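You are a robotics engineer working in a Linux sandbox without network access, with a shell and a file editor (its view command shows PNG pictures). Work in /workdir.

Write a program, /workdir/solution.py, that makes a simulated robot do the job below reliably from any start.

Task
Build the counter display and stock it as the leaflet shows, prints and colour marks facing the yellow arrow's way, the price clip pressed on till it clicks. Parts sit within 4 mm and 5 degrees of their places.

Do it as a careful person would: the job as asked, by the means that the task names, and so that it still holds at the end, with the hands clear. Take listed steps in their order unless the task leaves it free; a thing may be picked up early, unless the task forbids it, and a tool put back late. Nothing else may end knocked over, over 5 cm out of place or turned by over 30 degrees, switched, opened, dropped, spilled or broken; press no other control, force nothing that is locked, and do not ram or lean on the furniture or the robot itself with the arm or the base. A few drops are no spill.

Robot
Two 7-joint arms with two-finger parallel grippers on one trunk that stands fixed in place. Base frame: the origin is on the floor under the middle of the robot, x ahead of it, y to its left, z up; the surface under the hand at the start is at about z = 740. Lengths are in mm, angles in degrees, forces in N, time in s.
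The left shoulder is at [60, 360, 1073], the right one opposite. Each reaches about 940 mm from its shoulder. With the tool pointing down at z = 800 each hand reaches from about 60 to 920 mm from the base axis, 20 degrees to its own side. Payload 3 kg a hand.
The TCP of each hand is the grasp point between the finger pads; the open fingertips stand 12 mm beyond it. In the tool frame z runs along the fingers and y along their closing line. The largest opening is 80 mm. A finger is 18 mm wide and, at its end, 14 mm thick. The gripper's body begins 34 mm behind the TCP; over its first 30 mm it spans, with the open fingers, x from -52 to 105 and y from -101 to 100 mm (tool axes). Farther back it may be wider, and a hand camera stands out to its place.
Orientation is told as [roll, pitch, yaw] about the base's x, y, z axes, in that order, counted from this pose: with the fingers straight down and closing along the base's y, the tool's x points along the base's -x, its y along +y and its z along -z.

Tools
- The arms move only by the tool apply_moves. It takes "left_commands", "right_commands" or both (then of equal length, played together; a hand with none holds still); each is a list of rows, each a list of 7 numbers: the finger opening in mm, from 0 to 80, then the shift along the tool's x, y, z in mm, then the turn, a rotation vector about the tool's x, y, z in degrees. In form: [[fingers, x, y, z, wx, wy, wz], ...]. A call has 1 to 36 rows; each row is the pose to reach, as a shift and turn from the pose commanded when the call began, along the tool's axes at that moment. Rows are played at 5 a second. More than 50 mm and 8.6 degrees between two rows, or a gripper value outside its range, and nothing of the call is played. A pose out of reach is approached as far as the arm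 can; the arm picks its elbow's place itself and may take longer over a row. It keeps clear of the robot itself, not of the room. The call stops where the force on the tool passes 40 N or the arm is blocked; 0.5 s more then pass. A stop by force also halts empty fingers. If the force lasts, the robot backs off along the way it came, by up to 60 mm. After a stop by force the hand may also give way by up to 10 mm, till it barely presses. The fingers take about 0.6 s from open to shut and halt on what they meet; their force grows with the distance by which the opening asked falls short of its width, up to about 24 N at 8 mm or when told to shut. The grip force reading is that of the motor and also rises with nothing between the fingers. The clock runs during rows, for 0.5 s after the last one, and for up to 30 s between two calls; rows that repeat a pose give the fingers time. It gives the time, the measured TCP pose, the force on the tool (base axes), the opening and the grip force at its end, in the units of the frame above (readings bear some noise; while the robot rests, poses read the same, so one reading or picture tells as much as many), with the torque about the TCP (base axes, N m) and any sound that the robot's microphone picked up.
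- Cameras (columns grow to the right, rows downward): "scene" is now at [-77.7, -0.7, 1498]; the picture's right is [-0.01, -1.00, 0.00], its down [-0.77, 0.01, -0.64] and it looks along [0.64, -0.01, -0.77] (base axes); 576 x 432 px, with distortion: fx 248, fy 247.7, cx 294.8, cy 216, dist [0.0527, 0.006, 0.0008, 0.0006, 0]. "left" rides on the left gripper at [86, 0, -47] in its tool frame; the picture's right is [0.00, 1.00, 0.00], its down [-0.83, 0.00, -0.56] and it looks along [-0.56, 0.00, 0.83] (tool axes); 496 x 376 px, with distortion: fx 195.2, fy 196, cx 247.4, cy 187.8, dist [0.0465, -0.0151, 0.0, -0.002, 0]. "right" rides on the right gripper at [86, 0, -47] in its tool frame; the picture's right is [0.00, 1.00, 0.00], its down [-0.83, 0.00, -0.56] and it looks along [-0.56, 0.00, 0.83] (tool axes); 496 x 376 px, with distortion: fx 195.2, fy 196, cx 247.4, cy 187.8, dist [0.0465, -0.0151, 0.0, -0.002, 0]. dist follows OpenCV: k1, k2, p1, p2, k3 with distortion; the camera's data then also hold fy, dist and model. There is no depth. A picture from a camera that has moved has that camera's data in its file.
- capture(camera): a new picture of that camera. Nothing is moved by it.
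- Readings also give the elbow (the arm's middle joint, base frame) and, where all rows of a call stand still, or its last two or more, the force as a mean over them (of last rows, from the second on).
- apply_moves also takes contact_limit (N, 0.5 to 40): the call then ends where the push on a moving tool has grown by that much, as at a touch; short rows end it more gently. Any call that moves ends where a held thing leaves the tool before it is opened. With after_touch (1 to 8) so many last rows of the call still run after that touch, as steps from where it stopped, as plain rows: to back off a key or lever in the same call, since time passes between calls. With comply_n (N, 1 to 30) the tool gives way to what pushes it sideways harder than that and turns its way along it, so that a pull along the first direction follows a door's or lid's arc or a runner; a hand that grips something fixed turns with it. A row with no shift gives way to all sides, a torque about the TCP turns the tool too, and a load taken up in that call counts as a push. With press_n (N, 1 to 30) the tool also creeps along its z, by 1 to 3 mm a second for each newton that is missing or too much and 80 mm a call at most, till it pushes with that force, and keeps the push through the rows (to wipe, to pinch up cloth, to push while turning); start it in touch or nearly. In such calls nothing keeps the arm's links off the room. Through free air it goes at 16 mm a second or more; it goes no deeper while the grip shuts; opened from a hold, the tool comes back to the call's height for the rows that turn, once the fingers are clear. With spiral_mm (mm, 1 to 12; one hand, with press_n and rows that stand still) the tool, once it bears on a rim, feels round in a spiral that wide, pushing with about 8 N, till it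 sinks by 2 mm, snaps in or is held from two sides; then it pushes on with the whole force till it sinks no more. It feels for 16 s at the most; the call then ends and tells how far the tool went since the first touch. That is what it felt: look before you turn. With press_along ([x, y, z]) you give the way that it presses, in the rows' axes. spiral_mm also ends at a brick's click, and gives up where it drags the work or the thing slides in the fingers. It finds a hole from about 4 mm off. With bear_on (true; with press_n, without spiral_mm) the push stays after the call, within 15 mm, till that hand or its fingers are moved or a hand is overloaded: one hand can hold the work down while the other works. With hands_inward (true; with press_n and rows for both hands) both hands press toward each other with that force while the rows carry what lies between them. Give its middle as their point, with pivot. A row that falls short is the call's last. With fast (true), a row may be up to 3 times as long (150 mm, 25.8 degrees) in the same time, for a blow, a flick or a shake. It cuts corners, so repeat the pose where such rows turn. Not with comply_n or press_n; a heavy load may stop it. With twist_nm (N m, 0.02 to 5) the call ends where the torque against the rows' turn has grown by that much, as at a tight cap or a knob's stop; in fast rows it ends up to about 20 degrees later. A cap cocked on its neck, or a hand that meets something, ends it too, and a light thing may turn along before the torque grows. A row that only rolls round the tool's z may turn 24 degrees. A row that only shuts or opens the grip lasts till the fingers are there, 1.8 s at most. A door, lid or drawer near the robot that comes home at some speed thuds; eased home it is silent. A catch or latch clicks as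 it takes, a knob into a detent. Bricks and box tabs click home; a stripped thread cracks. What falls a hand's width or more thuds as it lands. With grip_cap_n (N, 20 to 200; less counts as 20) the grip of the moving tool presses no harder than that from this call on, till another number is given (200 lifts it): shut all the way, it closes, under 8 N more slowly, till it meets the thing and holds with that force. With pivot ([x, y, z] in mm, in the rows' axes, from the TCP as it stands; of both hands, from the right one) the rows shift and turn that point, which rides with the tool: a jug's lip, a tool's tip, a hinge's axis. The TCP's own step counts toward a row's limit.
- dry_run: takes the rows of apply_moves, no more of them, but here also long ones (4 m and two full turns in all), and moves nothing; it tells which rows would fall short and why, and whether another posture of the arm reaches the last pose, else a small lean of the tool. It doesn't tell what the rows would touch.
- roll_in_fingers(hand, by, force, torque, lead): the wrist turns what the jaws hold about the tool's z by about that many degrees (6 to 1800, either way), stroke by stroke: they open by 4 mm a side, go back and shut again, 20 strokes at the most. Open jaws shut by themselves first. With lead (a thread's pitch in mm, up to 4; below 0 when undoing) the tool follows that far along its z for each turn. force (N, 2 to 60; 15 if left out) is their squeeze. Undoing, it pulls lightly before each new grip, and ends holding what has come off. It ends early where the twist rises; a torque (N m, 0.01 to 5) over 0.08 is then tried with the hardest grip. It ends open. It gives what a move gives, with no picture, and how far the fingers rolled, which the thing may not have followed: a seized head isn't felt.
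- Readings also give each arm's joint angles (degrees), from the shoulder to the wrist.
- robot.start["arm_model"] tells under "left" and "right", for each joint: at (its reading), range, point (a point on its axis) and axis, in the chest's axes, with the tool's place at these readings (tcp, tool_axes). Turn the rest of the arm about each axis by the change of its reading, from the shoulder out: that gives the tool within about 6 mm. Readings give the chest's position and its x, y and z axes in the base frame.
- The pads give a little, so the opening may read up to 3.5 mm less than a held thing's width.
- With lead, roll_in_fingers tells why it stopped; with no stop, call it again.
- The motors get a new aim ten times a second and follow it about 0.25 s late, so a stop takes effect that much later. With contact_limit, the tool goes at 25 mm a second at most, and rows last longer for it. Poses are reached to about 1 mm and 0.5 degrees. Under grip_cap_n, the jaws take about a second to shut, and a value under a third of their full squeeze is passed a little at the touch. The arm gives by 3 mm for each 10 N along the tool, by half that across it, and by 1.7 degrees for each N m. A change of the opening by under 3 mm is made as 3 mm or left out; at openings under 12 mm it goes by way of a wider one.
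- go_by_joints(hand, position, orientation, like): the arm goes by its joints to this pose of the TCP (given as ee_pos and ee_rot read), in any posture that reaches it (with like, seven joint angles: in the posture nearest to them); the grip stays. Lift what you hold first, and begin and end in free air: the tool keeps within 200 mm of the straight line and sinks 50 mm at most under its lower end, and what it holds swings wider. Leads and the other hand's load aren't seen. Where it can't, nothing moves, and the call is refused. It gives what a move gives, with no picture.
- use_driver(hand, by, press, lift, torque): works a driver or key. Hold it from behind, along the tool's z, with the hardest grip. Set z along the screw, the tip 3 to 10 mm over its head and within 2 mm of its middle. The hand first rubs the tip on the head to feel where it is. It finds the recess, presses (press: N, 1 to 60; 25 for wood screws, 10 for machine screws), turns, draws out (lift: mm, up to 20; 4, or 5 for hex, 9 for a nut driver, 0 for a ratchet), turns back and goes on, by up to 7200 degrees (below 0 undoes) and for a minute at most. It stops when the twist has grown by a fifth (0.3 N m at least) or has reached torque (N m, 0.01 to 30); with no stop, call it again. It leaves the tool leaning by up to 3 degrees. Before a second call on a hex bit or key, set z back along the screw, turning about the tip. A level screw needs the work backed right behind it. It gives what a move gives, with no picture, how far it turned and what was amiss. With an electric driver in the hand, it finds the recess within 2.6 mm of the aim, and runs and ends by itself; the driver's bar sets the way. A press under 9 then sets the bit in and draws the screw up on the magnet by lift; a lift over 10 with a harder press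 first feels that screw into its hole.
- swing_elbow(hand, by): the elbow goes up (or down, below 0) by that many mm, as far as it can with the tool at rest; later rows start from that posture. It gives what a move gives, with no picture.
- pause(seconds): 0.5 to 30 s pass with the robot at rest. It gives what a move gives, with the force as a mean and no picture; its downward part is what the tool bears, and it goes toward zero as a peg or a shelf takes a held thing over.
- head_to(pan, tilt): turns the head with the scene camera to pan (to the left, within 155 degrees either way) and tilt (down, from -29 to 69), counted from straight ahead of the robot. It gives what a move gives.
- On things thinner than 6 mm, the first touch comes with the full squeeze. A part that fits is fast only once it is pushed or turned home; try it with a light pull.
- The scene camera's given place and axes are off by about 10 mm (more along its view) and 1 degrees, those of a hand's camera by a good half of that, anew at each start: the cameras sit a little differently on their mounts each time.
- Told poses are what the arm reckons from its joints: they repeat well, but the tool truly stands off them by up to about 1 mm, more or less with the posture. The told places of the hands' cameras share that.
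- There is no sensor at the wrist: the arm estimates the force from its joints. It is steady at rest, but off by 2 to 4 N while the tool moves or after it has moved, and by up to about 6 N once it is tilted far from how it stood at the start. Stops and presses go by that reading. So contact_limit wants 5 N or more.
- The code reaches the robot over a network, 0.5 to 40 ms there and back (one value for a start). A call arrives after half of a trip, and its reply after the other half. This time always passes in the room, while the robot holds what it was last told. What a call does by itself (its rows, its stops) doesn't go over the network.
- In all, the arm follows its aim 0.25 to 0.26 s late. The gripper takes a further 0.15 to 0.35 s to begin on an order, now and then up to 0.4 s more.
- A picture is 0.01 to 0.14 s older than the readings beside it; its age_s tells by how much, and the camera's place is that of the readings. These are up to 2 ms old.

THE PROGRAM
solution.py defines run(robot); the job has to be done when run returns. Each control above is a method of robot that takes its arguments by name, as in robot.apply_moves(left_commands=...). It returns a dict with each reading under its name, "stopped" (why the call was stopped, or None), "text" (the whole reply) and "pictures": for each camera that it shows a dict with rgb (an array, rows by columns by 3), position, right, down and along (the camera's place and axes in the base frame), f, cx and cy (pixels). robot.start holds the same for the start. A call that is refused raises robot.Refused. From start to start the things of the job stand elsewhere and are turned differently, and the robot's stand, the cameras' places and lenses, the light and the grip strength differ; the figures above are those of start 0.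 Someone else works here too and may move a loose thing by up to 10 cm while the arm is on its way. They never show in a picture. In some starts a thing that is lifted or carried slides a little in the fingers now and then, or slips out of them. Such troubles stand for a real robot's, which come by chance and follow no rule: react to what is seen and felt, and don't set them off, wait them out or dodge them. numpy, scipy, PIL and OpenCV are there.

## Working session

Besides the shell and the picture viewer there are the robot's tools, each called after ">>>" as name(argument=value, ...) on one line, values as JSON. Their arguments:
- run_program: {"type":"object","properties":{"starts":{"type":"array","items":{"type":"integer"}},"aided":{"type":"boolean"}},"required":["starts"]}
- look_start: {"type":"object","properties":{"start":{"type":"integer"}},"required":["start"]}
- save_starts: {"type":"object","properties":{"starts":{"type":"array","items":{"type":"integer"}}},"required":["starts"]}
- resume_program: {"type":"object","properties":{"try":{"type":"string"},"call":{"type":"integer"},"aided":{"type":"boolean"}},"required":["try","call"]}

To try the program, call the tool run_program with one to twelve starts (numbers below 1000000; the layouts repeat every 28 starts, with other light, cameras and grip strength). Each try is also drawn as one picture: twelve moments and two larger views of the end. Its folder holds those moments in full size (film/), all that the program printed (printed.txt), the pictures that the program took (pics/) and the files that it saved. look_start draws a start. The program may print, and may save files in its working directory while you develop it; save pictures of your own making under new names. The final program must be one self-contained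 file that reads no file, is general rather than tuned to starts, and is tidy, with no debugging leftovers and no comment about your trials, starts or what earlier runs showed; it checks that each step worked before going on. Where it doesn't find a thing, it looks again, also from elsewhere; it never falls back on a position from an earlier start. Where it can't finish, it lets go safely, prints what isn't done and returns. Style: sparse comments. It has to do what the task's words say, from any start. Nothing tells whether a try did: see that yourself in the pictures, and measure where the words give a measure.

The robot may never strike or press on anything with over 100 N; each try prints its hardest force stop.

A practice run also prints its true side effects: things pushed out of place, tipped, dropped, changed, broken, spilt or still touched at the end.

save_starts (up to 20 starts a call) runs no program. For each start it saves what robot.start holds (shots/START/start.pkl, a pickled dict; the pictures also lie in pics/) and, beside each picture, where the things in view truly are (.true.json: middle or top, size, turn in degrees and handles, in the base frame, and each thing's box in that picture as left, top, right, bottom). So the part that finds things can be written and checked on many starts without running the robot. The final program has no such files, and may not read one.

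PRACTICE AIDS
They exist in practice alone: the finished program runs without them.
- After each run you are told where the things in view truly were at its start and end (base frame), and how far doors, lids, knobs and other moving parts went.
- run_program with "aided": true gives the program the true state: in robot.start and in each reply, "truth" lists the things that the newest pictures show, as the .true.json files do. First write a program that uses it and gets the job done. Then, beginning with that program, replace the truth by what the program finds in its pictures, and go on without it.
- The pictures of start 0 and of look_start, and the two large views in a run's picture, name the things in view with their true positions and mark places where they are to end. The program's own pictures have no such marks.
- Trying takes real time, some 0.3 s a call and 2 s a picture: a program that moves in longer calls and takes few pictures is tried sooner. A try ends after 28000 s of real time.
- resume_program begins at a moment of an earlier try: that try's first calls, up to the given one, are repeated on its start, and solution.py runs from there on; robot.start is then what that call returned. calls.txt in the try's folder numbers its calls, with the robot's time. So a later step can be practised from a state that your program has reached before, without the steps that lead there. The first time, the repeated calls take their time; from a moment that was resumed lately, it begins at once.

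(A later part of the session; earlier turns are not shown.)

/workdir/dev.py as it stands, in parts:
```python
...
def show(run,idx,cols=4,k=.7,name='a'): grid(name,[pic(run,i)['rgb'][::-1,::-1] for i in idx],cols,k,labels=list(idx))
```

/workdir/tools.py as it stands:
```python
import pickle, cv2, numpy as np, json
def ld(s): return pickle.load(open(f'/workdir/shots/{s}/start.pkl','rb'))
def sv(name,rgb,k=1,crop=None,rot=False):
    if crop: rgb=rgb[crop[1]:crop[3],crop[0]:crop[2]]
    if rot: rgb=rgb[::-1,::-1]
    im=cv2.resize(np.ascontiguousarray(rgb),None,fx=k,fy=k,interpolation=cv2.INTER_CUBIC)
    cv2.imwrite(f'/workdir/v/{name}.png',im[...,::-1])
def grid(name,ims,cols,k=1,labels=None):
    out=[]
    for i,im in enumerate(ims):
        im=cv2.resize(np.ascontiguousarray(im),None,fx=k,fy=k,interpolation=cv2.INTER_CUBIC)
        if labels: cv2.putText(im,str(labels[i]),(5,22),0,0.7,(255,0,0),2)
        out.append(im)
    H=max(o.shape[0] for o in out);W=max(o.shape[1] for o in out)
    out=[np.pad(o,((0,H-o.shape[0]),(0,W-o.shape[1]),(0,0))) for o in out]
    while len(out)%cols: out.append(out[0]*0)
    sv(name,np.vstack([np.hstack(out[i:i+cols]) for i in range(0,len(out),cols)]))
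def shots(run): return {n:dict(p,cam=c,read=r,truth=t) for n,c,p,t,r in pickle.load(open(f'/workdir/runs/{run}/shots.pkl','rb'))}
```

```bash
cd /workdir && cat src/g_survey.py
```

```text
# ---------------------------------------------------------------- knowing where things are

RACKED = {'brace': frame(0, -35), 'header': frame(), 'near wing': frame(0, 35, 0, -90), 'far wing': frame(0, 70, 0, -90),
          'topper': frame(-80, -90, 36)}
IN_RACK = {'brace': (2, 0.5, 0, 1, 0, 0.3), 'header': (2, 0.5, 0, 1, 0, 0.3), 'near wing': (0.5, 2, 0, 0, 1, 0.3),
           'far wing': (0.5, 2, 0, 0, 1, 0.3), 'topper': (2, 0.7, 0.4, 1.5, 1.5, 1), 'clip': (3, 0.5, 0.4, 1.5, 0, 0.4)}
ON_FIN = frame(55, -90, 28.7)
HOLES = [(x, -70) for x in (-99, -33, 33, 99)] + [(x, -128) for x in (-112, -56, 0, 56, 112)]
ANYWHERE = (np.array([520.0, 0.0]), 800.0)
ON_SIDES = [(0, 90), (0, -90), (90, 0), (-90, 0)]
Find = collections.namedtuple('Find', 'merit share support pose')


class Part(Thing):
    """A thing with its telling materials, the ways it can lie and the turns that leave its outline alike."""

    def __init__(self, name, shape, keys=(), rests=((0, 0),), twins=()):
        super().__init__(name, shape, None)
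        self.keys, self.rests = keys, lying(shape, *rests)
        self.host = self.play = None
        middle = frame(*shape.middle)
        self.twins = [frame()] + [middle @ turn @ inv(middle) for turn in twins]

    def freedom(self, scale=1.0):
        """How it may have moved: within its play where something holds it, else along the top it stands on."""
        return Free([self], np.multiply(self.play, scale)) if self.host else on_table([self], 2 * scale, 1.5 * scale)


def all_parts():
    half, flip = frame(yaw=180), frame(pitch=180)
    quarters = [frame(yaw=yaw) for yaw in (90, 180, 270)]
    flat = ON_SIDES[:2]
    parts = [Part('base', base_shape(), ['yellow'], twins=quarters), Part('rack', rack_shape()), Part('tray', tray_shape()),
             Part('leaflet', leaflet_shape()), Part('brace', brace_shape(), ['wood'], flat, [flip]),
             Part('header', header_shape(), ['card'], flat, [half, flip, half @ flip]),
             Part('near wing', wing_shape(), ['teal'], ON_SIDES[2:]), Part('far wing', wing_shape(), ['teal'], ON_SIDES[2:]),
             Part('topper', topper_shape(), ['red'], flat, [frame(pitch=pitch) for pitch in (90, 180, 270)]),
             Part('clip', clip_shape(), ['clip', 'price'], flat, [flip])]
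    for kind in STEPS:
        parts.append(Part(f'{kind} tier', tier_shape(kind), ['white'], twins=[half]))
        turns = {'cream': [half], 'serum': [], 'lip balm': quarters}[kind]
        twins = turns + [flip] + [flip @ turn for turn in turns]
        rests = [(0, 0)] + ON_SIDES[:1 if kind == 'serum' else 4]
        parts += [Part(f'{colour} {kind}', goods_shape(kind, colour), [colour], rests, twins) for colour in POCKETS]
    return {part.name: part for part in parts}


def grid_of(pose, xs, ys, zs):
    return apply(pose, list(itertools.product(xs, ys, zs)))


class Survey(Cell):
    """Finds the things and keeps track of them."""

    def __init__(self, robot):
        super().__init__(robot)
        self.part = all_parts()
        self.base, self.rack, self.tray, self.clip = (self.part[name] for name in ('base', 'rack', 'tray', 'clip'))
        self.tiers = [self.part[f'{kind} tier'] for kind in ('cream', 'lip balm', 'serum')]

    def put(self, thing, pose, host=None, play=None):
        thing.pose, thing.host, thing.play = pose, host, play
        if thing not in self.things:
            self.things.append(thing)

    def forget(self, *things):
        self.things = [t for t in self.things if t not in things]

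    def with_contents(self, thing):
        return [thing] + [t for t in self.things if t.host is thing]

    def freedoms(self, things, scale=1.0):
        """Each thing may move in its own way, and with what holds it."""
        hosts = {t.host or t for t in things}
        return ([on_table(self.with_contents(host), 2 * scale, scale) for host in self.things if host in hosts]
                + [thing.freedom(scale) for thing in things if thing.host])

    def floor(self, places):
        """The height of the table, or of a plate on it, at some places."""
        heights = np.full(len(places), TABLE)
        for thing in (self.rack, self.tray, self.base):
            if thing in self.things:
                local = apply(inv(thing.pose), np.c_[places, heights])[:, :2]
                over = (abs(local - thing.shape.centres[0, :2]) < thing.shape.halves[0, :2] + 7).all(1)
                heights[over] = TABLE + 2 * thing.shape.halves[0, 2]
        return heights

    def rate(self, thing, pose, evidence, rough=True):
        """Fits a thing from a guess, and tells how well the pictures bear it out."""
        trial = thing.at(pose)
        views = [e.view for e in evidence if e.view.inside(e.view.project(trial.middle), -40)] or [evidence[0].view]
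        near = [t for t in self.things if t is not thing
                and np.linalg.norm(t.middle - trial.middle) < t.shape.radius + thing.shape.radius + 120]
        if rough:
            fit(views, [trial], [on_table([trial], 6, 7)], near, (8, 3), 200)
        support, count = fit(views, [trial], [on_table([trial], 1, 1)], near, (2.5,), 0)[trial]
        gained, area = sum(e.gain(trial) for e in evidence)
        return Find(max(gained + 14 * (support - 0.2) * count, 0) * support, gained / (area + 20), support, trial.pose)

    def turnings(self, thing, pose, evidence):
        """How well each way round fits a thing in this place, the best first."""
        poses = [pose @ twin for twin in thing.twins]
        poses = [p for p in poses if any(abs(p[2, :3] - rest[2, :3]).max() < 0.1 for rest in thing.rests)] or [pose]
        return sorted((self.rate(thing, p, evidence, False) for p in poses), key=lambda find: -find.merit)

    def search(self, thing, evidence, where=ANYWHERE, guesses=(), floor=None):
        """The likeliest pose of a thing."""
        poses = [*guesses, *candidates(evidence, thing.shape, thing.keys, thing.rests, floor or self.floor, *where, 5)]
        finds = sorted((self.rate(thing, pose, evidence) for pose in poses), key=lambda find: -find.merit)
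        finds = [turned for find in finds[:2] for turned in self.turnings(thing, find.pose, evidence)]
        log('  search',thing.name,sorted([(int(f.merit),round(float(f.support),2)) for f in finds])[::-1][:4])
        return max(finds, key=lambda find: find.merit, default=Find(0, 0, 0, None))

    def find(self, thing, evidence, where=ANYWHERE, guesses=()):
        found = self.search(thing, evidence, where, guesses)
        if found.support < 0.3 or found.share < 0.1:
            return False
        log('  found',thing.name,'%.0f %.2f %.2f'%found[:3],pstr(found.pose))
        self.put(thing, found.pose)
        for e in evidence:
            e.gain(thing, keep=True)
        return True

    def tell_apart(self, tiers, views):
        """Tiers differ only by their pockets: gives each of their places to the kind that fits it best."""
        places = [tier.pose for tier in tiers]
        self.forget(*tiers)
        best = {}
        for i, place in enumerate(places):
            evidence = self.evidence(views, place[:3, 3], 2)
            best.update({(tier, i): self.turnings(tier, place, evidence)[0] for tier in tiers})
            log('  kinds',[int(best[t,i].merit) for t in tiers])
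        order = max(itertools.permutations(range(len(tiers))),
                    key=lambda order: sum(best[pair].merit for pair in zip(tiers, order)))
        for pair in zip(tiers, order):
            self.put(pair[0], best[pair].pose)

    def find_furniture(self, views):
        """The base, the racks and the leaflet, roughly."""
        stocked = joined((self.rack.shape, frame()), *((self.part[name].shape, pose) for name, pose in RACKED.items()))
        filled = joined((self.tray.shape, frame()), *((tier.shape, frame(0, 66 * i)) for i, tier in enumerate(self.tiers)))
        for thing, whole, contents in (
                (self.tray, Part('', filled, ['wood']), {tier: frame(0, 66 * i) for i, tier in enumerate(self.tiers)}),
                (self.base, self.base, {}),
                (self.rack, Part('', stocked, ['wood']), {self.part[name]: pose for name, pose in RACKED.items()})):
            best = max((self.search(whole, [Evidence(view, self.things)], floor=lambda xy: np.full(len(xy), TABLE))
                        for view in views), key=lambda find: find.merit)
            if best.support < 0.2:
                raise Trouble(f'the {thing.name} is not to be seen')
            self.put(thing, best.pose)
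            for part, pose in contents.items():
                self.put(part, thing.pose @ pose, *((thing, IN_RACK[part.name]) if thing is self.rack else ()))
        self.find_leaflet(views)

    def find_leaflet(self, views):
        """Its foot is a long line that faces the robot, with paper behind it and none before it or past its ends."""
        leaflet = self.part['leaflet']
        along = np.linspace(-200, 200, 13)
        paper = [(x, y, 5 + 1.684 * y) for x in along for y in (5, 40)]
        bare = [(x, -12, 0) for x in along] + [(x, y, 5 + 1.684 * y) for x in (-228, 228) for y in (5, 20, 40)]
        weights = np.r_[np.full(len(paper), 1 / len(paper)), np.full(len(bare), -1 / len(bare))]
        places = np.mgrid[500:1100:8, -700:700:16, TABLE:TABLE + 1].reshape(3, -1).T
        found = []
        for view in views:
            evidence = Evidence(view, self.things)
            pale = agreement(evidence.seen, logarithm(0.8 * PALETTE[MATERIAL['paper']])) * (evidence.known < 0.4)
            pale = np.where(evidence.depth > 0, pale, 0.3)
            for yaw in range(-129, -50, 3):
                pixels = view.project(places[:, None] + apply(frame(yaw=yaw), paper + bare))
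                scores = np.where(view.inside(pixels), pale[evidence.cells(pixels)], 0.3) @ weights
                found.append((scores.max(), view, frame(*places[scores.argmax()], yaw)))
        _, view, pose = max(found, key=lambda f: f[0])
        self.put(leaflet, pose)
        r=fit([view], [leaflet], [on_table([leaflet], 8, 2, pose[:3, 3])], self.things)
        log('leaflet %.2f %.2f'%(_,r[leaflet][0]),pstr(leaflet.pose))

    def mount_roughly(self, arm, views):
        """Finds how a hand's camera sits on its mount, from views of the base at different turns of the wrist."""
        base, start = self.base, self.base.pose
        for view in views:
            fit([view], [base], [Free([view], [7, 7, 9, 0.7, 0.7, 0.7])], self.things, (18, 7, 3), 1500)

        def misses(values):
            about = start @ frame(values[6], values[7], 0, values[8]) @ inv(start)
            errors = [untwist(inv(view.told @ twist(values[:6])) @ about @ view.pose) for view in views]
            return np.r_[(np.array(errors) * [1, 1, 1, 4, 4, 4]).ravel(), values * [0.1, 0.1, 0.1, 1, 1, 1, 0.1, 0.1, 1]]

        values = least_squares(misses, np.zeros(9), loss='soft_l1').x
        log('mount',arm.name,values,abs(misses(values)).max().round(1))
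        base.pose = start @ frame(values[6], values[7], 0, values[8])
        arm.mount = twist(values[:6])
        for view in views:
            view.pose = view.told @ arm.mount

    def mount_finely(self, views):
        """Fits both cameras' mounts and the larger things together."""
        things = [t for t in self.things if t.name != 'leaflet']
        for thing in (self.rack, self.tray):
            group = self.with_contents(thing)
            fit(views, group, [on_table(group, 7, 1.5)], self.things, (12, 4))
        mounts = [Free([v for v in views if v.camera == arm.name], [2, 2, 2, 0.5, 0.5, 0.5]) for arm in self.arms]
        wobbles = [Free([view], [0.25, 0.25, 0.25, 0.04, 0.04, 0.04]) for view in views]
        r=fit(views, things, mounts + wobbles + self.freedoms(things), self.things, (4, 3, 2.5), 0)
        for arm, free in zip(self.arms, mounts):
            arm.mount = arm.mount @ twist(free.value)
            log('mount',arm.name,untwist(arm.mount),free.value)
        log(' '.join('%s %.2f'%(t.name,r[t][0]) for t in things),pstr(self.base.pose))

    def find_parts(self, views):
        """The tiers, the clip and the goods."""
        guesses = [tier.pose for tier in self.tiers]
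        self.forget(*self.tiers)
        evidence = self.evidence(views, self.tray.middle)
        found = [tier for tier in self.tiers if self.find(tier, evidence, guesses=guesses)]
        self.mount_finely(views)
        self.tell_apart(found, views)
        on_fin = self.rack.pose @ ON_FIN
        self.find(self.clip, self.evidence(views, on_fin[:3, 3]), (self.rack.middle, 350), [on_fin])
        if self.clip in self.things and self.clip.pose[2, 2] > 0.9:
            self.put(self.clip, self.clip.pose, self.rack, IN_RACK['clip'])
        evidence = self.evidence(views, apply(self.tray.pose, [70, -100, 40]))
        goods = [self.part[f'{colour} {kind}'] for kind in ('cream', 'serum', 'lip balm') for colour in POCKETS]
        for thing in goods * 2:
            if thing not in self.things:
                holes = [thing.at(self.tray.pose @ frame(x, y)) for x, y in HOLES]
                hole = max(holes, key=lambda trial: sum(e.gain(trial)[0] for e in evidence))
                self.find(thing, evidence, guesses=[hole.pose])

    def evidence(self, views, place, count=3):
        """What the views that best show a place have to tell."""
        def remoteness(view):
            pixel = view.project(place)
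            return np.linalg.norm(view.pose[:3, 3] - place) + np.linalg.norm(pixel - view.centre)

        return [Evidence(view, self.things) for view in sorted(views, key=remoteness)[:count]]

    def survey(self):
        for arm in self.arms:
            self.move(arm, at_height(arm.aim, max(arm.aim[2, 3], 1125)))
        views = []
        for arm in self.arms:
            self.travel(arm, tool(455, 230 * arm.side, 1120, 0, 14))
            views.append(self.picture(arm))
        self.overviews = views[:]
        self.find_furniture(views)
        self.put(Part('goods', Shape([box(-150, 330, -260, 170, 0, 95, 'white')])), self.tray.pose)
        unknown = self.things[-1]
        for arm in self.arms:
            ahead = heading(self.base.middle - arm.shoulder)
            near = [self.look(arm, grid_of(self.base.pose, (-110, 0, 110), (-100, 0, 100), [38]), 230,
                              azimuth=ahead + turn * arm.side, dip=dip) for turn, dip in ((60, 62), (-30, 75), (-120, 62))]
            views += near
            if arm is self.left:
                cards = np.vstack([grid_of(self.rack.pose, (-120, 0, 120), [y], [z])
                                   for y, z in ((-170, 0), (-125, 1), (-60, 1), (-35, 56), (0, 100))])
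                views += [self.look(arm, cards, 230, azimuth=heading(self.rack.pose[:, 0]) + turn, dip=dip)
                          for turn, dip in ((60, 55), (0, 75))]
            else:
                for xs, ys, azimuth, dip in (((-120, 120), (0, 132), 0, 75), ((-120, 250), (-200, 0), 0, 70),
                                             ((0, 250), (-200, 100), 80, 60)):
                    views.append(self.look(arm, grid_of(self.tray.pose, xs, ys, [100]), 220, azimuth=azimuth, dip=dip))
            self.forget(unknown)
            self.mount_roughly(arm, near)
            self.put(unknown, unknown.pose)
        self.forget(unknown)
        for view in views:
            view.pose = view.told @ (self.left if view.camera == 'left' else self.right).mount
        self.find_parts(views)
```

```bash
cd /workdir && cat src/h_plan.py src/i_hands.py src/j_job.py
```

```text
# ---------------------------------------------------------------- choosing how to hold things

Grasp = collections.namedtuple('Grasp', 'pose width opening cost')
Plan = collections.namedtuple('Plan', 'cost arm grasp pick place')
LEANS = (0, 15, -15, 30, -30, 45, -45)


def from_above(places, yaws, width, opening, leans=LEANS, cost=0.0):
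    return [Grasp(tool(x, y, z, yaw, lean), width, opening, cost + extra + (lean / 32) ** 2)
            for x, y, z, extra in places for yaw in yaws for lean in leans]


@functools.cache
def grasps_of(name):
    """Ways to hold a part, in its own frame."""
    if name.endswith('wing'):
        return from_above([(0, 63.5, 187, 0), (0, 63.5, 195, 1)], (90, -90), 4, 15)
    if name in ('header', 'brace'):
        top = 100 if name == 'header' else 56
        return from_above([(x, 0, top - z, (x / 50) ** 2 + 2 / z) for x in (0, -20, 20, -40, 40, -60, 55) for z in (8, 2)],
                          (0, 180), 4, 22)
    if name == 'topper':
        return from_above([(0, -3.9, 19, 0)], (0, 180), 3, 22)
    if name == 'clip':
        return from_above([(x, 0, -2, abs(x) / 6) for x in (0, -12, 12, -24, 24)], (0, 180), 9, 26)
    if name.endswith('tier'):
        across = from_above([(x, 0, 23.5, (x / 35) ** 2) for x in (0, -20, 20, -40, 40)], (0, 180), 46, 52, LEANS[:5])
        web = from_above([(x, 0, 24, 0) for x in (-33, 33)], (90, -90), 28, 38, (0, 8, -8), 20)
        return across + (web if name.startswith('cream') else [])
    width, depth, height = SIZES[name.split(' ', 1)[1]]
    sides = [(90, width), (-90, width), (0, depth), (180, depth)] if 'serum' not in name else [(0, 17.8)]
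    ways = [(lean, deep, 0) for lean in (0, 9, -9, 18, -18, 30, -30) for deep in (11, 5)]
    ways += [(lean, 11, back) for lean in (40, -40, 50, -50) for back in (0, 6)]
    return [Grasp(tool(0, 0, height - deep, yaw, lean) @ frame(0, 0, -back), size, size + 14,
                  (lean / 32) ** 2 + back / 6 + (11 - deep) / 4) for yaw, size in sides for lean, deep, back in ways]


def lying_grasps(face_up):
    """Ways to hold the price clip by its width: by its whole face, or by the lip on its back."""
    side, width = (frame(0, -9.3, -12, roll=90), 24) if face_up else (frame(0, 10.8, -7.5, roll=-90), 15)
    return [Grasp(side @ tool(x, 0, 0, yaw, lean), width, width + 8, (lean / 25) ** 2 + (46 - abs(x)) / 15)
            for x in (-46, 46, -36, 36) for yaw in (0, 180) for lean in LEANS[:5]]


def spins_of(thing):
    return [frame(yaw=yaw) for yaw in range(0, 360, 30)] if thing.name.endswith('serum') else [frame()]


class Planner(Survey):
    """Chooses hands and grasps that are free and in reach at both ends of a move."""

    def access(self, arm, pose, opening, obstacles, level=True):
        """The cost of coming straight down to a hand pose; infinite if that can't be done."""
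        if pose[2, 2] > -0.55 or (level and abs(pose[2, 1]) > 0.2):
            return np.inf
        gap = self.clearance(arm, [pose], obstacles, opening)
        if gap < 1.2:
            return np.inf
        strain = max(arm.posture(pose)[1], arm.posture(raised(pose, 55))[1])
        if strain > 4 or self.clearance(arm, [pose, raised(pose, 55)], obstacles, opening, enough=1.2) < 1.2:
            return np.inf
        return strain + 3 / gap + max(0, -pose[1, 3] * arm.side - 50) / 150

    def options(self, thing, pose, pairs, without=()):
        """For each (arm, grasp) that can hold the thing in this pose: the cost, and the pose with its best spin."""
        obstacles = self.obstacles(thing, *without)
        out = {}
        for number, (arm, grasp) in pairs.items():
            cost, best = min(((self.access(arm, pose @ spin @ grasp.pose, grasp.opening, obstacles), pose @ spin)
                              for spin in spins_of(thing)), key=lambda option: option[0])
            if cost < np.inf:
                out[number] = cost, best
        return out

    def pairs(self, thing, grasps=None):
        own = Thing('', thing.shape, frame())
        grasps = [g for g in grasps or grasps_of(thing.name)
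                  if gap_between(blocks_of([Thing('', palm_shape(), g.pose)]), blocks_of([own])) > 2]
        return dict(enumerate(itertools.product(self.arms, grasps)))

    def plans(self, thing, goal, grasps=None, start=None):
        """Ways to take a thing straight to a goal, the best first."""
        pairs = self.pairs(thing, grasps)
        picks = self.options(thing, thing.pose if start is None else start, pairs)
        places = self.options(thing, goal, {n: pairs[n] for n in picks})
        return sorted((Plan(picks[n][0] + places[n][0] + pairs[n][1].cost, *pairs[n], picks[n][1], places[n][1])
                       for n in places), key=lambda plan: plan.cost)

    def feasible(self, thing, plan, hover=30):
        """Whether there is a free way for the whole of a plan, and the arm can follow it from where it is."""
        arm, grasp = plan.arm, plan.grasp
        pick, place = plan.pick @ grasp.pose, plan.place @ grasp.pose
        there = next(self.routes(arm, arm.aim, raised(pick, 50), self.obstacles(), grasp.opening), None)
        onward = self.routes(arm, raised(pick, 10), raised(place, hover), self.obstacles(thing), grasp.width,
                             (thing, inv(grasp.pose)))
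        return there and any(self.in_reach(arm, [*there, pick, *way, place]) for way in itertools.islice(onward, 2))

    def choose(self, thing, plans, hover=30):
        """The first plan that works out; a twisted arm is straightened for it."""
        for plan in plans[:8]:
            if self.twisted(plan.arm):
                self.park(plan.arm)
            if self.feasible(thing, plan, hover):
                log('  plan',thing.name,plan.arm.name,'%.1f'%plan.cost,pstr(plan.grasp.pose@DOWN),'of',len(plans))
                return plan
        return None

    def bare(self, place, radius=55):
        """Whether the first pictures showed nothing but table top around a place."""
        points = np.c_[np.vstack([circle(*place, radius, 12), circle(*place, radius / 2, 6)]), np.full(18, TABLE)]
        for view in self.overviews:
            pixels = view.project(points)
            fits = agreement(logarithm(view.sample(pixels[None])[0]), logarithm(PALETTE[MATERIAL['table']]))
            if view.inside(pixels).all() and np.percentile(fits, 15) > 0.45:
                return True
        return False

    def free_spots(self, thing):
        """Places on the table with room for a hand around them, the nearest first."""
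        obstacles = blocks_of([t for t in self.things if t is not thing])
        room = Shape([box(-1, 1, -1, 1, 0, 130, 'hand')])
        places = [np.array(p, float) for p in itertools.product(range(330, 760, 40), range(-640, 640, 40))]
        places.sort(key=lambda p: np.linalg.norm(p - thing.middle[:2]) + 0.7 * np.linalg.norm(p - self.base.middle[:2]))
        need = max(thing.shape.radius + 25, 70)
        for place in places:
            if gap_between(blocks_of([Thing('', room, frame(*place, TABLE))]), obstacles, 200) > need and self.bare(place):
                yield frame(*place, TABLE)

    def by_way_of(self, thing, goal, stops):
        """Plans that set a thing down upright at one of the stops, from where another grasp can take it to its goal."""
        pairs = self.pairs(thing)
        picks, places = self.options(thing, thing.pose, pairs), self.options(thing, goal, pairs)
        plans = []
        for count, stop in enumerate(stops):
            if not picks or (len(plans) > 6 and count > 16) or count > 120:
                break
            best = sorted(picks, key=lambda n: picks[n][0] + pairs[n][1].cost)[:10]
            firsts = self.options(thing, stop, {n: pairs[n] for n in best})
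            best = sorted(places, key=lambda n: places[n][0] + pairs[n][1].cost)[:14]
            seconds = self.options(thing, stop, {n: pairs[n] for n in best}) if firsts else {}
            onward = min((seconds[n][0] + places[n][0] + pairs[n][1].cost for n in seconds), default=None)
            if seconds:
                plans += [Plan(picks[n][0] + firsts[n][0] + pairs[n][1].cost + onward, *pairs[n], picks[n][1], firsts[n][1])
                          for n in firsts]
        return sorted(plans, key=lambda plan: plan.cost)


# ---------------------------------------------------------------- picking up and putting in

Seat = collections.namedtuple('Seat', 'goal depth hosts play watched force', defaults=(True, 8))


class Moved(Trouble):
    """A thing is not where it was last seen."""


class Handler(Planner):
    """Picks things up and sets them down, looking before and after."""

    def nearby(self, thing, views):
        """What holds a thing or stands close to it, as far as these views show it."""
        return [t for t in self.things if t is not thing and t.name != 'leaflet'
                and np.linalg.norm(t.middle - thing.middle) < t.shape.radius + thing.shape.radius + 30
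                and any(view.inside(view.project(t.corners)).mean() > 0.3 for view in views)]

    def recheck(self, thing, views):
        """Brings a thing's pose up to date; it has to be about where it was."""
        before = thing.pose
        evidence = [Evidence(view, [t for t in self.things if t is not thing]) for view in views]
        things = [thing] + [t for t in self.nearby(thing, views) if thing.host in (t, t.host) and thing.host]
        support, count = fit(views, things, self.freedoms(things), self.things, (6, 3))[thing]
        gained, area = sum(e.gain(thing) for e in evidence)
        log('  recheck',thing.name,'%.2f %d share %.2f'%(support,count,gained/(area+20)),untwist(inv(before)@thing.pose))
        if support < 0.25 or apart(before, thing.pose)[0] > 9:
            raise Moved(f'the {thing.name} is not where it was')

    def lower(self, arm, pose, slow, limit):
        """Goes down to a pose, gently within some spans of height above it. Gives the height left."""
        heights, height = [], arm.aim[2, 3] - pose[2, 3]
        while height > 0:
            gentle = any(low < height < high + 3 for low, high in slow)
            height = max(0, height - (1.2 if gentle else 4.5))
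            heights.append(height)
        self.check(arm, self.move(arm, *(raised(pose, h) for h in heights), rest=0, contact_limit=limit))
        return arm.pose[2, 3] - pose[2, 3]

    def check(self, arm, stopped):
        if arm.held and arm.opening < max(1.2, arm.width - 6):
            raise Moved(f'the {arm.held.name} has left the fingers')
        return stopped

    def grip(self, thing, arm, grasp, pick):
        spin = inv(thing.pose) @ pick
        self.make_room(arm, [pick @ grasp.pose, raised(pick @ grasp.pose, 50)])
        self.fingers(arm, grasp.opening)
        self.travel(arm, raised(pick @ grasp.pose, 50), rest=2)
        self.recheck(thing, [self.picture(arm)])
        thing.pose = thing.pose @ spin
        pose = thing.pose @ grasp.pose
        self.move(arm, raised(pose, 27), rest=0)
        if self.lower(arm, pose, [(10, 24)], 8) > 2.5:
            self.move(arm, raised(pose, 50))
            raise Moved(f'the fingers met something on their way to the {thing.name}')
        self.close_on(thing, arm, grasp)

    def close_on(self, thing, arm, grasp):
        self.fingers(arm, 0)
        if abs(arm.opening - grasp.width + 0.5) > min(3.5, grasp.width / 2):
            self.fingers(arm, grasp.opening)
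            self.move(arm, raised(arm.aim, 50))
            raise Moved(f'the fingers did not close on the {thing.name}')
        # The jaws centre and square what they hold.
        slip = untwist(inv(arm.pose) @ thing.pose @ grasp.pose) * [1, 0, 1, 0, 1, 0]
        arm.held, arm.grip, arm.width = thing, twist(slip) @ inv(grasp.pose), grasp.width
        thing.host = None
        arm.settle(arm.pose)

    def let_go(self, arm, opening):
        arm.held = None
        self.fingers(arm, opening)
        self.move(arm, raised(arm.aim, 22), step=12, rest=0, contact_limit=12)
        self.move(arm, raised(arm.aim, 28), rest=2)

    def watch(self, arm, thing, final):
        """Brings the other hand's camera to where it sees the foot of a thing from the side."""
        low, high = thing.shape.low, thing.shape.high
        points = grid_of(thing.pose, *np.c_[low, (low + high) / 2, high][:2], [low[2], low[2] + 20])
        keep_off = [arm.hand(final, 80), arm.hand(raised(final, 70), 80), thing.at(final @ arm.grip)]
        return self.look(self.other(arm), points, 180 + 0.25 * thing.shape.radius, azimuth=heading(arm.pose[:, 1]),
                         dip=42, either=True, extra=self.body(arm), keep_off=keep_off)

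    def sight(self, arm, hosts, views):
        """Finds how a thing lies in the fingers and how its hosts stand. Gives how far it has slid."""
        thing, before = arm.held, arm.held.pose
        hosts = [t for t in hosts if t in self.things]
        others = [Free([view], [0.8, 0.8, 0.8, 0.1, 0.1, 0.1]) for view in views if view.camera != arm.name]
        held = Free([thing], [3, 0.4, 3, 0.6, 4, 0.6], arm.pose)
        supports = fit(views, [thing, *hosts], [held, *self.freedoms(hosts), *others], self.things, (9, 4, 2.5))
        arm.grip = inv(arm.pose) @ thing.pose
        log('  sight',thing.name,held.value,held.spread,' '.join('%s %.2f/%d'%(t.name,*r) for t,r in supports.items()),[f.value for f in others])
        return np.linalg.norm(thing.corners - thing.at(before).corners, axis=1).max()

    def insert(self, arm, grasp, seat, spin):
        thing = arm.held

        def hand(lift, offset=(0, 0)):
            return raised(seat.goal() @ frame(*offset) @ spin, lift) @ inv(arm.grip)

        self.make_room(arm, [hand(0), hand(seat.depth + 12)])
        self.travel(arm, hand(seat.depth + 12), rest=2)
        for offset in ((0, 0), (0, 0), (0, 1.3), (0, -1.3), (1.3, 0), (-1.3, 0)):
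            self.check(arm, None)
            views = [self.watch(arm, thing, hand(0))] if seat.watched else []
            self.sight(arm, seat.hosts, views + [self.picture(arm)])
            self.move(arm, hand(seat.depth + 9, offset), rest=0)
            left = self.lower(arm, hand(-2, offset), [(seat.depth - 3, seat.depth + 3), (0, 3)], seat.force) - 2
            log('  lowered',thing.name,'left %.1f'%left,untwist(inv(seat.goal()@spin)@thing.pose))
            if left < 2.5:
                self.put(thing, raised(thing.pose, -left), self.base, seat.play)
                self.let_go(arm, grasp.opening)
                return
            self.move(arm, hand(seat.depth + 12), step=20, rest=2)
        raise Trouble(f'the {thing.name} does not go in')

    def set_down(self, arm, grasp, place):
        thing = arm.held
        self.make_room(arm, [place @ inv(arm.grip)])
        self.travel(arm, raised(place, 20) @ inv(arm.grip), rest=2)
        self.check(arm, None)
        self.sight(arm, [], [self.picture(arm)])
        self.move(arm, raised(place, 12) @ inv(arm.grip), rest=0)
        left = self.lower(arm, raised(place, -4) @ inv(arm.grip), [(0, 7)], 6) - 4
        log('  set down',thing.name,'left %.1f'%left)
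        self.put(thing, place)
        self.let_go(arm, grasp.opening)

    def lift(self, arm):
        self.check(arm, self.move(arm, raised(arm.aim, 14), step=4, rest=0, contact_limit=20))


# ---------------------------------------------------------------- the job

class Job(Handler):
    def __init__(self, robot):
        super().__init__(robot)
        self.wings = [self.part['near wing'], self.part['far wing']]
        self.header, self.brace = self.part['header'], self.part['brace']

    def spanning(self, y, entry, rest):
        """The pose of a part that joins the wings: it meets them at one height and comes to rest at another."""
        left, right = sorted((apply(wing.pose, [0, y, entry]) for wing in self.wings),
                             key=lambda point: point @ self.base.pose[:3, 0])
        return frame(*(left + right)[:2] / 2, TABLE + 3 + rest, heading(right - left))

    def steps(self):
        """The parts in the leaflet's order, each with its seat."""
        base, wings, card = self.base, self.wings, (1, 0.7, 1, 1.5, 0.4, 0.3)
        yield self.clip, Seat(lambda: base.pose @ frame(0, -108.6, 39), 21, [base], (2, 0.4, 1.5, 2, 1, 0.3), force=32)
        for wing, side in zip(wings, (-1, 1)):
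            yield wing, Seat(lambda s=side: base.pose @ frame(s * SIDE, 11.9, 3), 33, [base], (0.6, 0.8, 0.7, 0.3, 1.5, 0.3))
        yield self.brace, Seat(lambda: self.spanning(82.5, 89, 40), 49, [base, *wings], card)
        for kind, (y, z) in STEPS.items():
            yield self.part[f'{kind} tier'], Seat(lambda y=y, z=z: self.spanning(y, z + 26, z), 26, [base, *wings],
                                                  (1.5, 1, 0.7, 0.7, 0.3, 0.4))
        for kind, (colour, x) in itertools.product(('cream', 'serum', 'lip balm'), POCKETS.items()):
            tier = self.part[f'{kind} tier']
            yield self.part[f'{colour} {kind}'], Seat(lambda t=tier, x=x: t.pose @ frame(x, 0, 3), 23, [base, *self.tiers],
                                                      (0.8, 0.8, 1.5, 2, 2, 2), False)
        yield self.header, Seat(lambda: self.spanning(63.5, 200, 146), 54, [base, *wings], card)
        yield self.part['topper'], Seat(lambda: self.header.pose @ frame(75, 0, 99), 26, [base, self.header],
                                        (1.5, 0.7, 1.5, 2, 2, 1.5))

    def slide_header(self, thing, goal):
        """The header stands in the hand's way in the rack; it can slide along its slot."""
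        header, start = self.header, self.header.pose
        home = self.rack.pose @ RACKED['header']
        options = []
        for x in (-100, 100, -80, 80):
            header.pose = home @ frame(x)
            after = self.plans(thing, goal)
            header.pose = start
            for plan in self.plans(header, home @ frame(x)) if after else []:
                way = [pose @ plan.grasp.pose for pose in (plan.pick, plan.place)]
                if self.clearance(plan.arm, way, self.obstacles(header), plan.grasp.opening) > 2:
                    options.append(plan._replace(cost=plan.cost + after[0].cost))
        plan = self.choose(header, sorted(options, key=lambda plan: plan.cost), 10)
        if not plan:
            return False
        arm = plan.arm
        self.make_room(arm, [plan.place @ plan.grasp.pose])
        self.grip(header, arm, plan.grasp, plan.pick)
        far = apply(inv(self.rack.pose), plan.place[:3, 3])[0] - apply(inv(self.rack.pose), header.pose[:3, 3])[0]
        end = shifted(arm.aim, far * self.rack.pose[:3, 0])
        self.move(arm, raised(arm.aim, 2), raised(end, 2), end, step=12, rest=0, contact_limit=15)
        self.put(header, at_height(header.pose, TABLE + PLATE), self.rack, IN_RACK['header'])
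        self.let_go(arm, plan.grasp.opening)
        return True

    def move_aside(self, thing, goal):
        """Sets a thing down where it can be gripped as its goal needs."""
        if thing in self.tiers:
            stops = [self.tray.pose @ frame(0, y, 0, yaw) for y in (66, 90, 120) for yaw in (0, 180)]
        else:
            stops = (spot @ frame(yaw=yaw) for spot in self.free_spots(thing) for yaw in range(0, 360, 45))
        plan = self.choose(thing, self.by_way_of(thing, goal, stops))
        if not plan:
            return False
        self.grip(thing, plan.arm, plan.grasp, plan.pick)
        self.lift(plan.arm)
        self.set_down(plan.arm, plan.grasp, plan.place)
        return True

    def install(self, thing, seat):
        for _ in range(3):
            goal = seat.goal()
            plans = [plan for plan in self.plans(thing, goal) if plan.cost < 15]
            plan = self.choose(thing, plans, seat.depth + 12)
            if plan:
                self.grip(thing, plan.arm, plan.grasp, plan.pick)
                self.lift(plan.arm)
                self.insert(plan.arm, plan.grasp, seat, inv(goal) @ plan.place)
                return
            if not (self.slide_header(thing, goal) if thing in (self.clip, self.brace) else self.move_aside(thing, goal)):
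                break
        raise Trouble(f'there is no way to take the {thing.name}')
```

```bash
cd /workdir && cat x3.py cfg.py build.py devrun.py dev.py
```

```text
import os,traceback
def save_state(J,tag):
    st=dict(n=J.robot.n,np=J.robot.np,things=[(t.name,t.pose,t.host and t.host.name,t.play) for t in J.things],arms=[(a.mount,a.camera,a.asked,a.aim,a.moves) for a in J.arms],
            over=[(v.image,v.pose) for v in J.overviews])
    _pk.dump(st,open('state_%s.pkl'%tag,'wb'))
def load_state(J,path):
    st=_pk.load(open(path,'rb'))
    for n,p,h,pl in st['things']: J.put(J.part[n],p,h and J.part[h],pl)
    for a,s in zip(J.arms,st['arms']): a.mount,a.camera,a.asked,a.aim,a.moves=s
    J.robot.n=st['n']; J.overviews=[]
    for a,(im,p) in zip(J.arms,st['over']):
        v=View(J.robot.start['pictures'][a.name],a.name,np.eye(4),[]); v.image,v.pose=im,p; J.overviews.append(v)
def run(robot):
    J=Job(Spy(robot))
    if RESUME: load_state(J,'/workdir/runs/%s/state_%d.pkl'%RESUME)
    else: J.survey()
    for i,(thing,seat) in enumerate(J.steps()):
        if RESUME and i<RESUME[1]: continue
        if i>STOP: break
        save_state(J,i); log('== step',i,thing.name,'call',J.robot.n)
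        try: J.install(thing,seat)
        except Exception: log(traceback.format_exc()[-900:]); break
RESUME=None; STOP=99
import sys,glob
src=''.join(open(f).read() for f in sorted(glob.glob('/workdir/src/[a-y]_*.py')))
if len(sys.argv)>1: src+=open('/workdir/devrun.py').read()+''.join(open(f).read() for f in sys.argv[1:])
else: src+=open('/workdir/src/z_run.py').read()
open('/workdir/solution.py','w').write(src); compile(src,'solution.py','exec'); print(len(src.split('\n')),'lines')


# ---- dev wrapper
import pickle as _pk, time as _tm
np.set_printoptions(precision=1,suppress=True,linewidth=200)
_LOG=open('log.txt','a')
def log(*a): print(*a,file=_LOG,flush=True)
def pstr(P):
    r=Rotation.from_matrix(P[:3,:3]).as_euler('xyz',degrees=True)
    return '(%.1f %.1f %.1f | %.1f %.1f %.1f)'%(*P[:3,3],r[2],r[1],r[0])
class Spy:
    def __init__(s,r): s.r=r; s.start=r.start; s.Refused=r.Refused; s.n=0; s.last=r.start; s.np=0
    def __getattr__(s,name):
        f=getattr(s.r,name)
        def g(**kw):
            t=_tm.time(); o=f(**kw); s.n+=1
            if name=='capture':
                p=dict(o['pictures'][kw['camera']]); p['rgb']=np.array(p['rgb']); p['cam']=kw['camera']; p['truth']=o.get('truth')
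                p['read']={k:v for k,v in s.last.items() if k not in('pictures','text','truth')}
                _pk.dump(p,open('p%03d.pkl'%s.np,'wb')); log('#%d capture %s -> p%03d'%(s.n,kw['camera'],s.np)); s.np+=1
            elif name=='dry_run': log('#%d dry'%s.n,o['text'][:150].replace('\n',' '))
            else:
                s.last=o; h=kw.get('hand') or ('left' if 'left_commands' in kw else 'right')
                snd=[l for l in o['text'].split('\n') if 'sound' in l.lower() or 'microph' in l.lower()]
                log('#%d %s %s t%.0f n%d'%(s.n,name[:5],h[0],o['time'],len(kw.get(h+'_commands',[]))),o[h+'_ee_pos'],o[h+'_ee_rot'][::-1],'w',o[h+'_grip_width'],'F',o[h+'_wrist_force'],{k:v for k,v in kw.items() if 'commands' not in k and k not in('position','orientation','like')} or '',(o['stopped'] or '')[:110],*snd)
            return o
        return g
import warnings; warnings.filterwarnings('ignore','Gimbal')
import glob, pickle, time, json
from tools import sv, grid, shots, ld
for f in sorted(glob.glob('/workdir/src/[a-y]_*.py')): exec(compile(open(f).read(),f,'exec'))
np.set_printoptions(precision=2,suppress=True,linewidth=170)
def tpose(r,h): return frame(*r[h+'_ee_pos'],*r[h+'_ee_rot'][::-1])@DOWN
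def mkview(p,mount=None,read=None,cam=None):
    r=read or p['read']; cam=cam or p['cam']
    hands=[Thing(h,hand_shape(round(r[h+'_grip_width'])),tpose(r,h)) for h in('left','right')]
    return View(p,cam,np.eye(4) if mount is None else mount,hands)
def overlay(v,things,others=(),k=2,crop=None,flip=True):
    e=Edges(v,things,[o for o in others if o not in things],3,2.0)
    im=cv2.resize(np.clip(v.image,0,255).astype('u1'),None,fx=k,fy=k,interpolation=cv2.INTER_CUBIC)
    m=(e.strength*np.exp(-.5*(e.place/.8)**2)).max(1,initial=0)
    for p,q in zip(e.pixels,m): cv2.circle(im,tuple(int(round(c)) for c in (p+.5)*k-.5),0 if k<3 else 1,(0,255,0) if q>.3 else (255,0,0),-1)
    if crop is not None: im=im[int(crop[1]*k):int(crop[3]*k),int(crop[0]*k):int(crop[2]*k)]
    return im[::-1,::-1] if flip and v.camera!='scene' else im
def render(v,things):
    px=np.mgrid[0:v.size[1],0:v.size[0]].reshape(2,-1).T[:,::-1].astype(float)
    d,o,m,f=cast(v.pose[:3,3],v.rays(px),things+v.hands)
    return shade(m,f).reshape(v.size[1],v.size[0],3).astype('u1'),m.reshape(v.size[::-1]),f.reshape(v.size[::-1])
def pstr(P):
    r=Rotation.from_matrix(P[:3,:3]).as_euler('xyz',degrees=True)
    return '(%.1f %.1f %.1f | yaw %.2f p %.2f r %.2f)'%(*P[:3,3],r[2],r[1],r[0])
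def fitdims(builder,kw,things,views,others,iters=3,prior=1.5):
    """fit builder's keyword dims given poses"""
    kw=dict(kw); names=list(kw)
    for it in range(iters):
        sh=[builder(i,**kw) for i in range(len(things))]
        for t,s in zip(things,sh): t.shape=s
        sets=[Edges(v,things,[o for o in others if o not in things],4,2.5) for v in views]
        J=[]
        alt=[[builder(i,**dict(kw,**{n:kw[n]+ (.002 if abs(kw[n])<1 and kw[n]!=0 else .05)})) for i in range(len(things))] for n in names]
        for e in sets:
            j=np.zeros((len(e.owner),len(names)))
            for i,t in enumerate(things):
                r=e.owner==i
                for k in range(len(names)):
                    en=alt[k][i].ends[e.edge[r]]; P=en[:,0]+e.share[r,None]*(en[:,1]-en[:,0])
                    j[r,k]=((e.view.project(apply(t.pose,P))-e.pixels[r])*e.normal[r]).sum(1)/.05*prior
            J.append(j)
        st,m,inf=settle(np.vstack(J),np.vstack([e.strength for e in sets]),np.vstack([e.place for e in sets]),np.zeros(len(names)),np.zeros(len(names)),3)
        for n,s in zip(names,st): kw[n]+=s*prior*(.04 if abs(kw[n])<1 and kw[n]!=0 else 1)
    for i,t in enumerate(things): t.shape=builder(i,**kw)
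    print(things[0].name,', '.join('%s=%.2f(%.2f)'%(n,kw[n],s) for n,s in zip(names,np.sqrt(np.diag(np.linalg.inv(inf)))*prior)),'match %.2f'%m.mean())
    return kw
def defaults(f):
    import inspect
    return {k:p.default for k,p in inspect.signature(f).parameters.items() if p.default is not inspect._empty}
LOG=[]
def log(*a): LOG.append(' '.join(map(str,a)))
class Fake:
    class Refused(Exception): pass
    def __init__(s,st): s.start=st
    def dry_run(s,**k): return {'text':''}
def truth(s): return json.load(open(f'/workdir/shots/{s%28}/pics/000_scene.true.json'))['things']
def off(P,mid,T,name):
    c=[t for t in T if t['name']==name]; m=apply(P,mid)
    if not c: return None
    t=min(c,key=lambda t:np.linalg.norm(m-t['centre'])); return np.r_[m-t['centre'],wrap(heading(P[:,0])-t['yaw'])]
def pics(run): return [pickle.load(open(f,'rb')) for f in sorted(glob.glob(f'/workdir/runs/{run}/p[0-9]*.pkl'))]
def pic(run,i): return pickle.load(open(f'/workdir/runs/{run}/p{i:03d}.pkl','rb'))
def show(run,idx,cols=4,k=.7,name='a'): grid(name,[pic(run,i)['rgb'][::-1,::-1] for i in idx],cols,k,labels=list(idx))
```

```bash
cd /workdir && cat tools.py | head -40; ls runs/009_start12 | head -60; python -c "
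from dev import *
show('009_start12',[15,16,17,18,25,26],3,1.0,'a')
"
```

```text
import pickle, cv2, numpy as np, json
def ld(s): return pickle.load(open(f'/workdir/shots/{s}/start.pkl','rb'))
def sv(name,rgb,k=1,crop=None,rot=False):
    if crop: rgb=rgb[crop[1]:crop[3],crop[0]:crop[2]]
    if rot: rgb=rgb[::-1,::-1]
    im=cv2.resize(np.ascontiguousarray(rgb),None,fx=k,fy=k,interpolation=cv2.INTER_CUBIC)
    cv2.imwrite(f'/workdir/v/{name}.png',im[...,::-1])
def grid(name,ims,cols,k=1,labels=None):
    out=[]
    for i,im in enumerate(ims):
        im=cv2.resize(np.ascontiguousarray(im),None,fx=k,fy=k,interpolation=cv2.INTER_CUBIC)
        if labels: cv2.putText(im,str(labels[i]),(5,22),0,0.7,(255,0,0),2)
        out.append(im)
    H=max(o.shape[0] for o in out);W=max(o.shape[1] for o in out)
    out=[np.pad(o,((0,H-o.shape[0]),(0,W-o.shape[1]),(0,0))) for o in out]
    while len(out)%cols: out.append(out[0]*0)
    sv(name,np.vstack([np.hstack(out[i:i+cols]) for i in range(0,len(out),cols)]))
def shots(run): return {n:dict(p,cam=c,read=r,truth=t) for n,c,p,t,r in pickle.load(open(f'/workdir/runs/{run}/shots.pkl','rb'))}
calls.txt
film
film.png
log.txt
p000.pkl
p001.pkl
p002.pkl
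p003.pkl
p004.pkl
p005.pkl
p006.pkl
p007.pkl
p008.pkl
p009.pkl
p010.pkl
p011.pkl
p012.pkl
p013.pkl
p014.pkl
p015.pkl
p016.pkl
p017.pkl
p018.pkl
p019.pkl
p020.pkl
p021.pkl
p022.pkl
p023.pkl
p024.pkl
p025.pkl
p026.pkl
pics
printed.txt
solution.py
state_0.pkl
```

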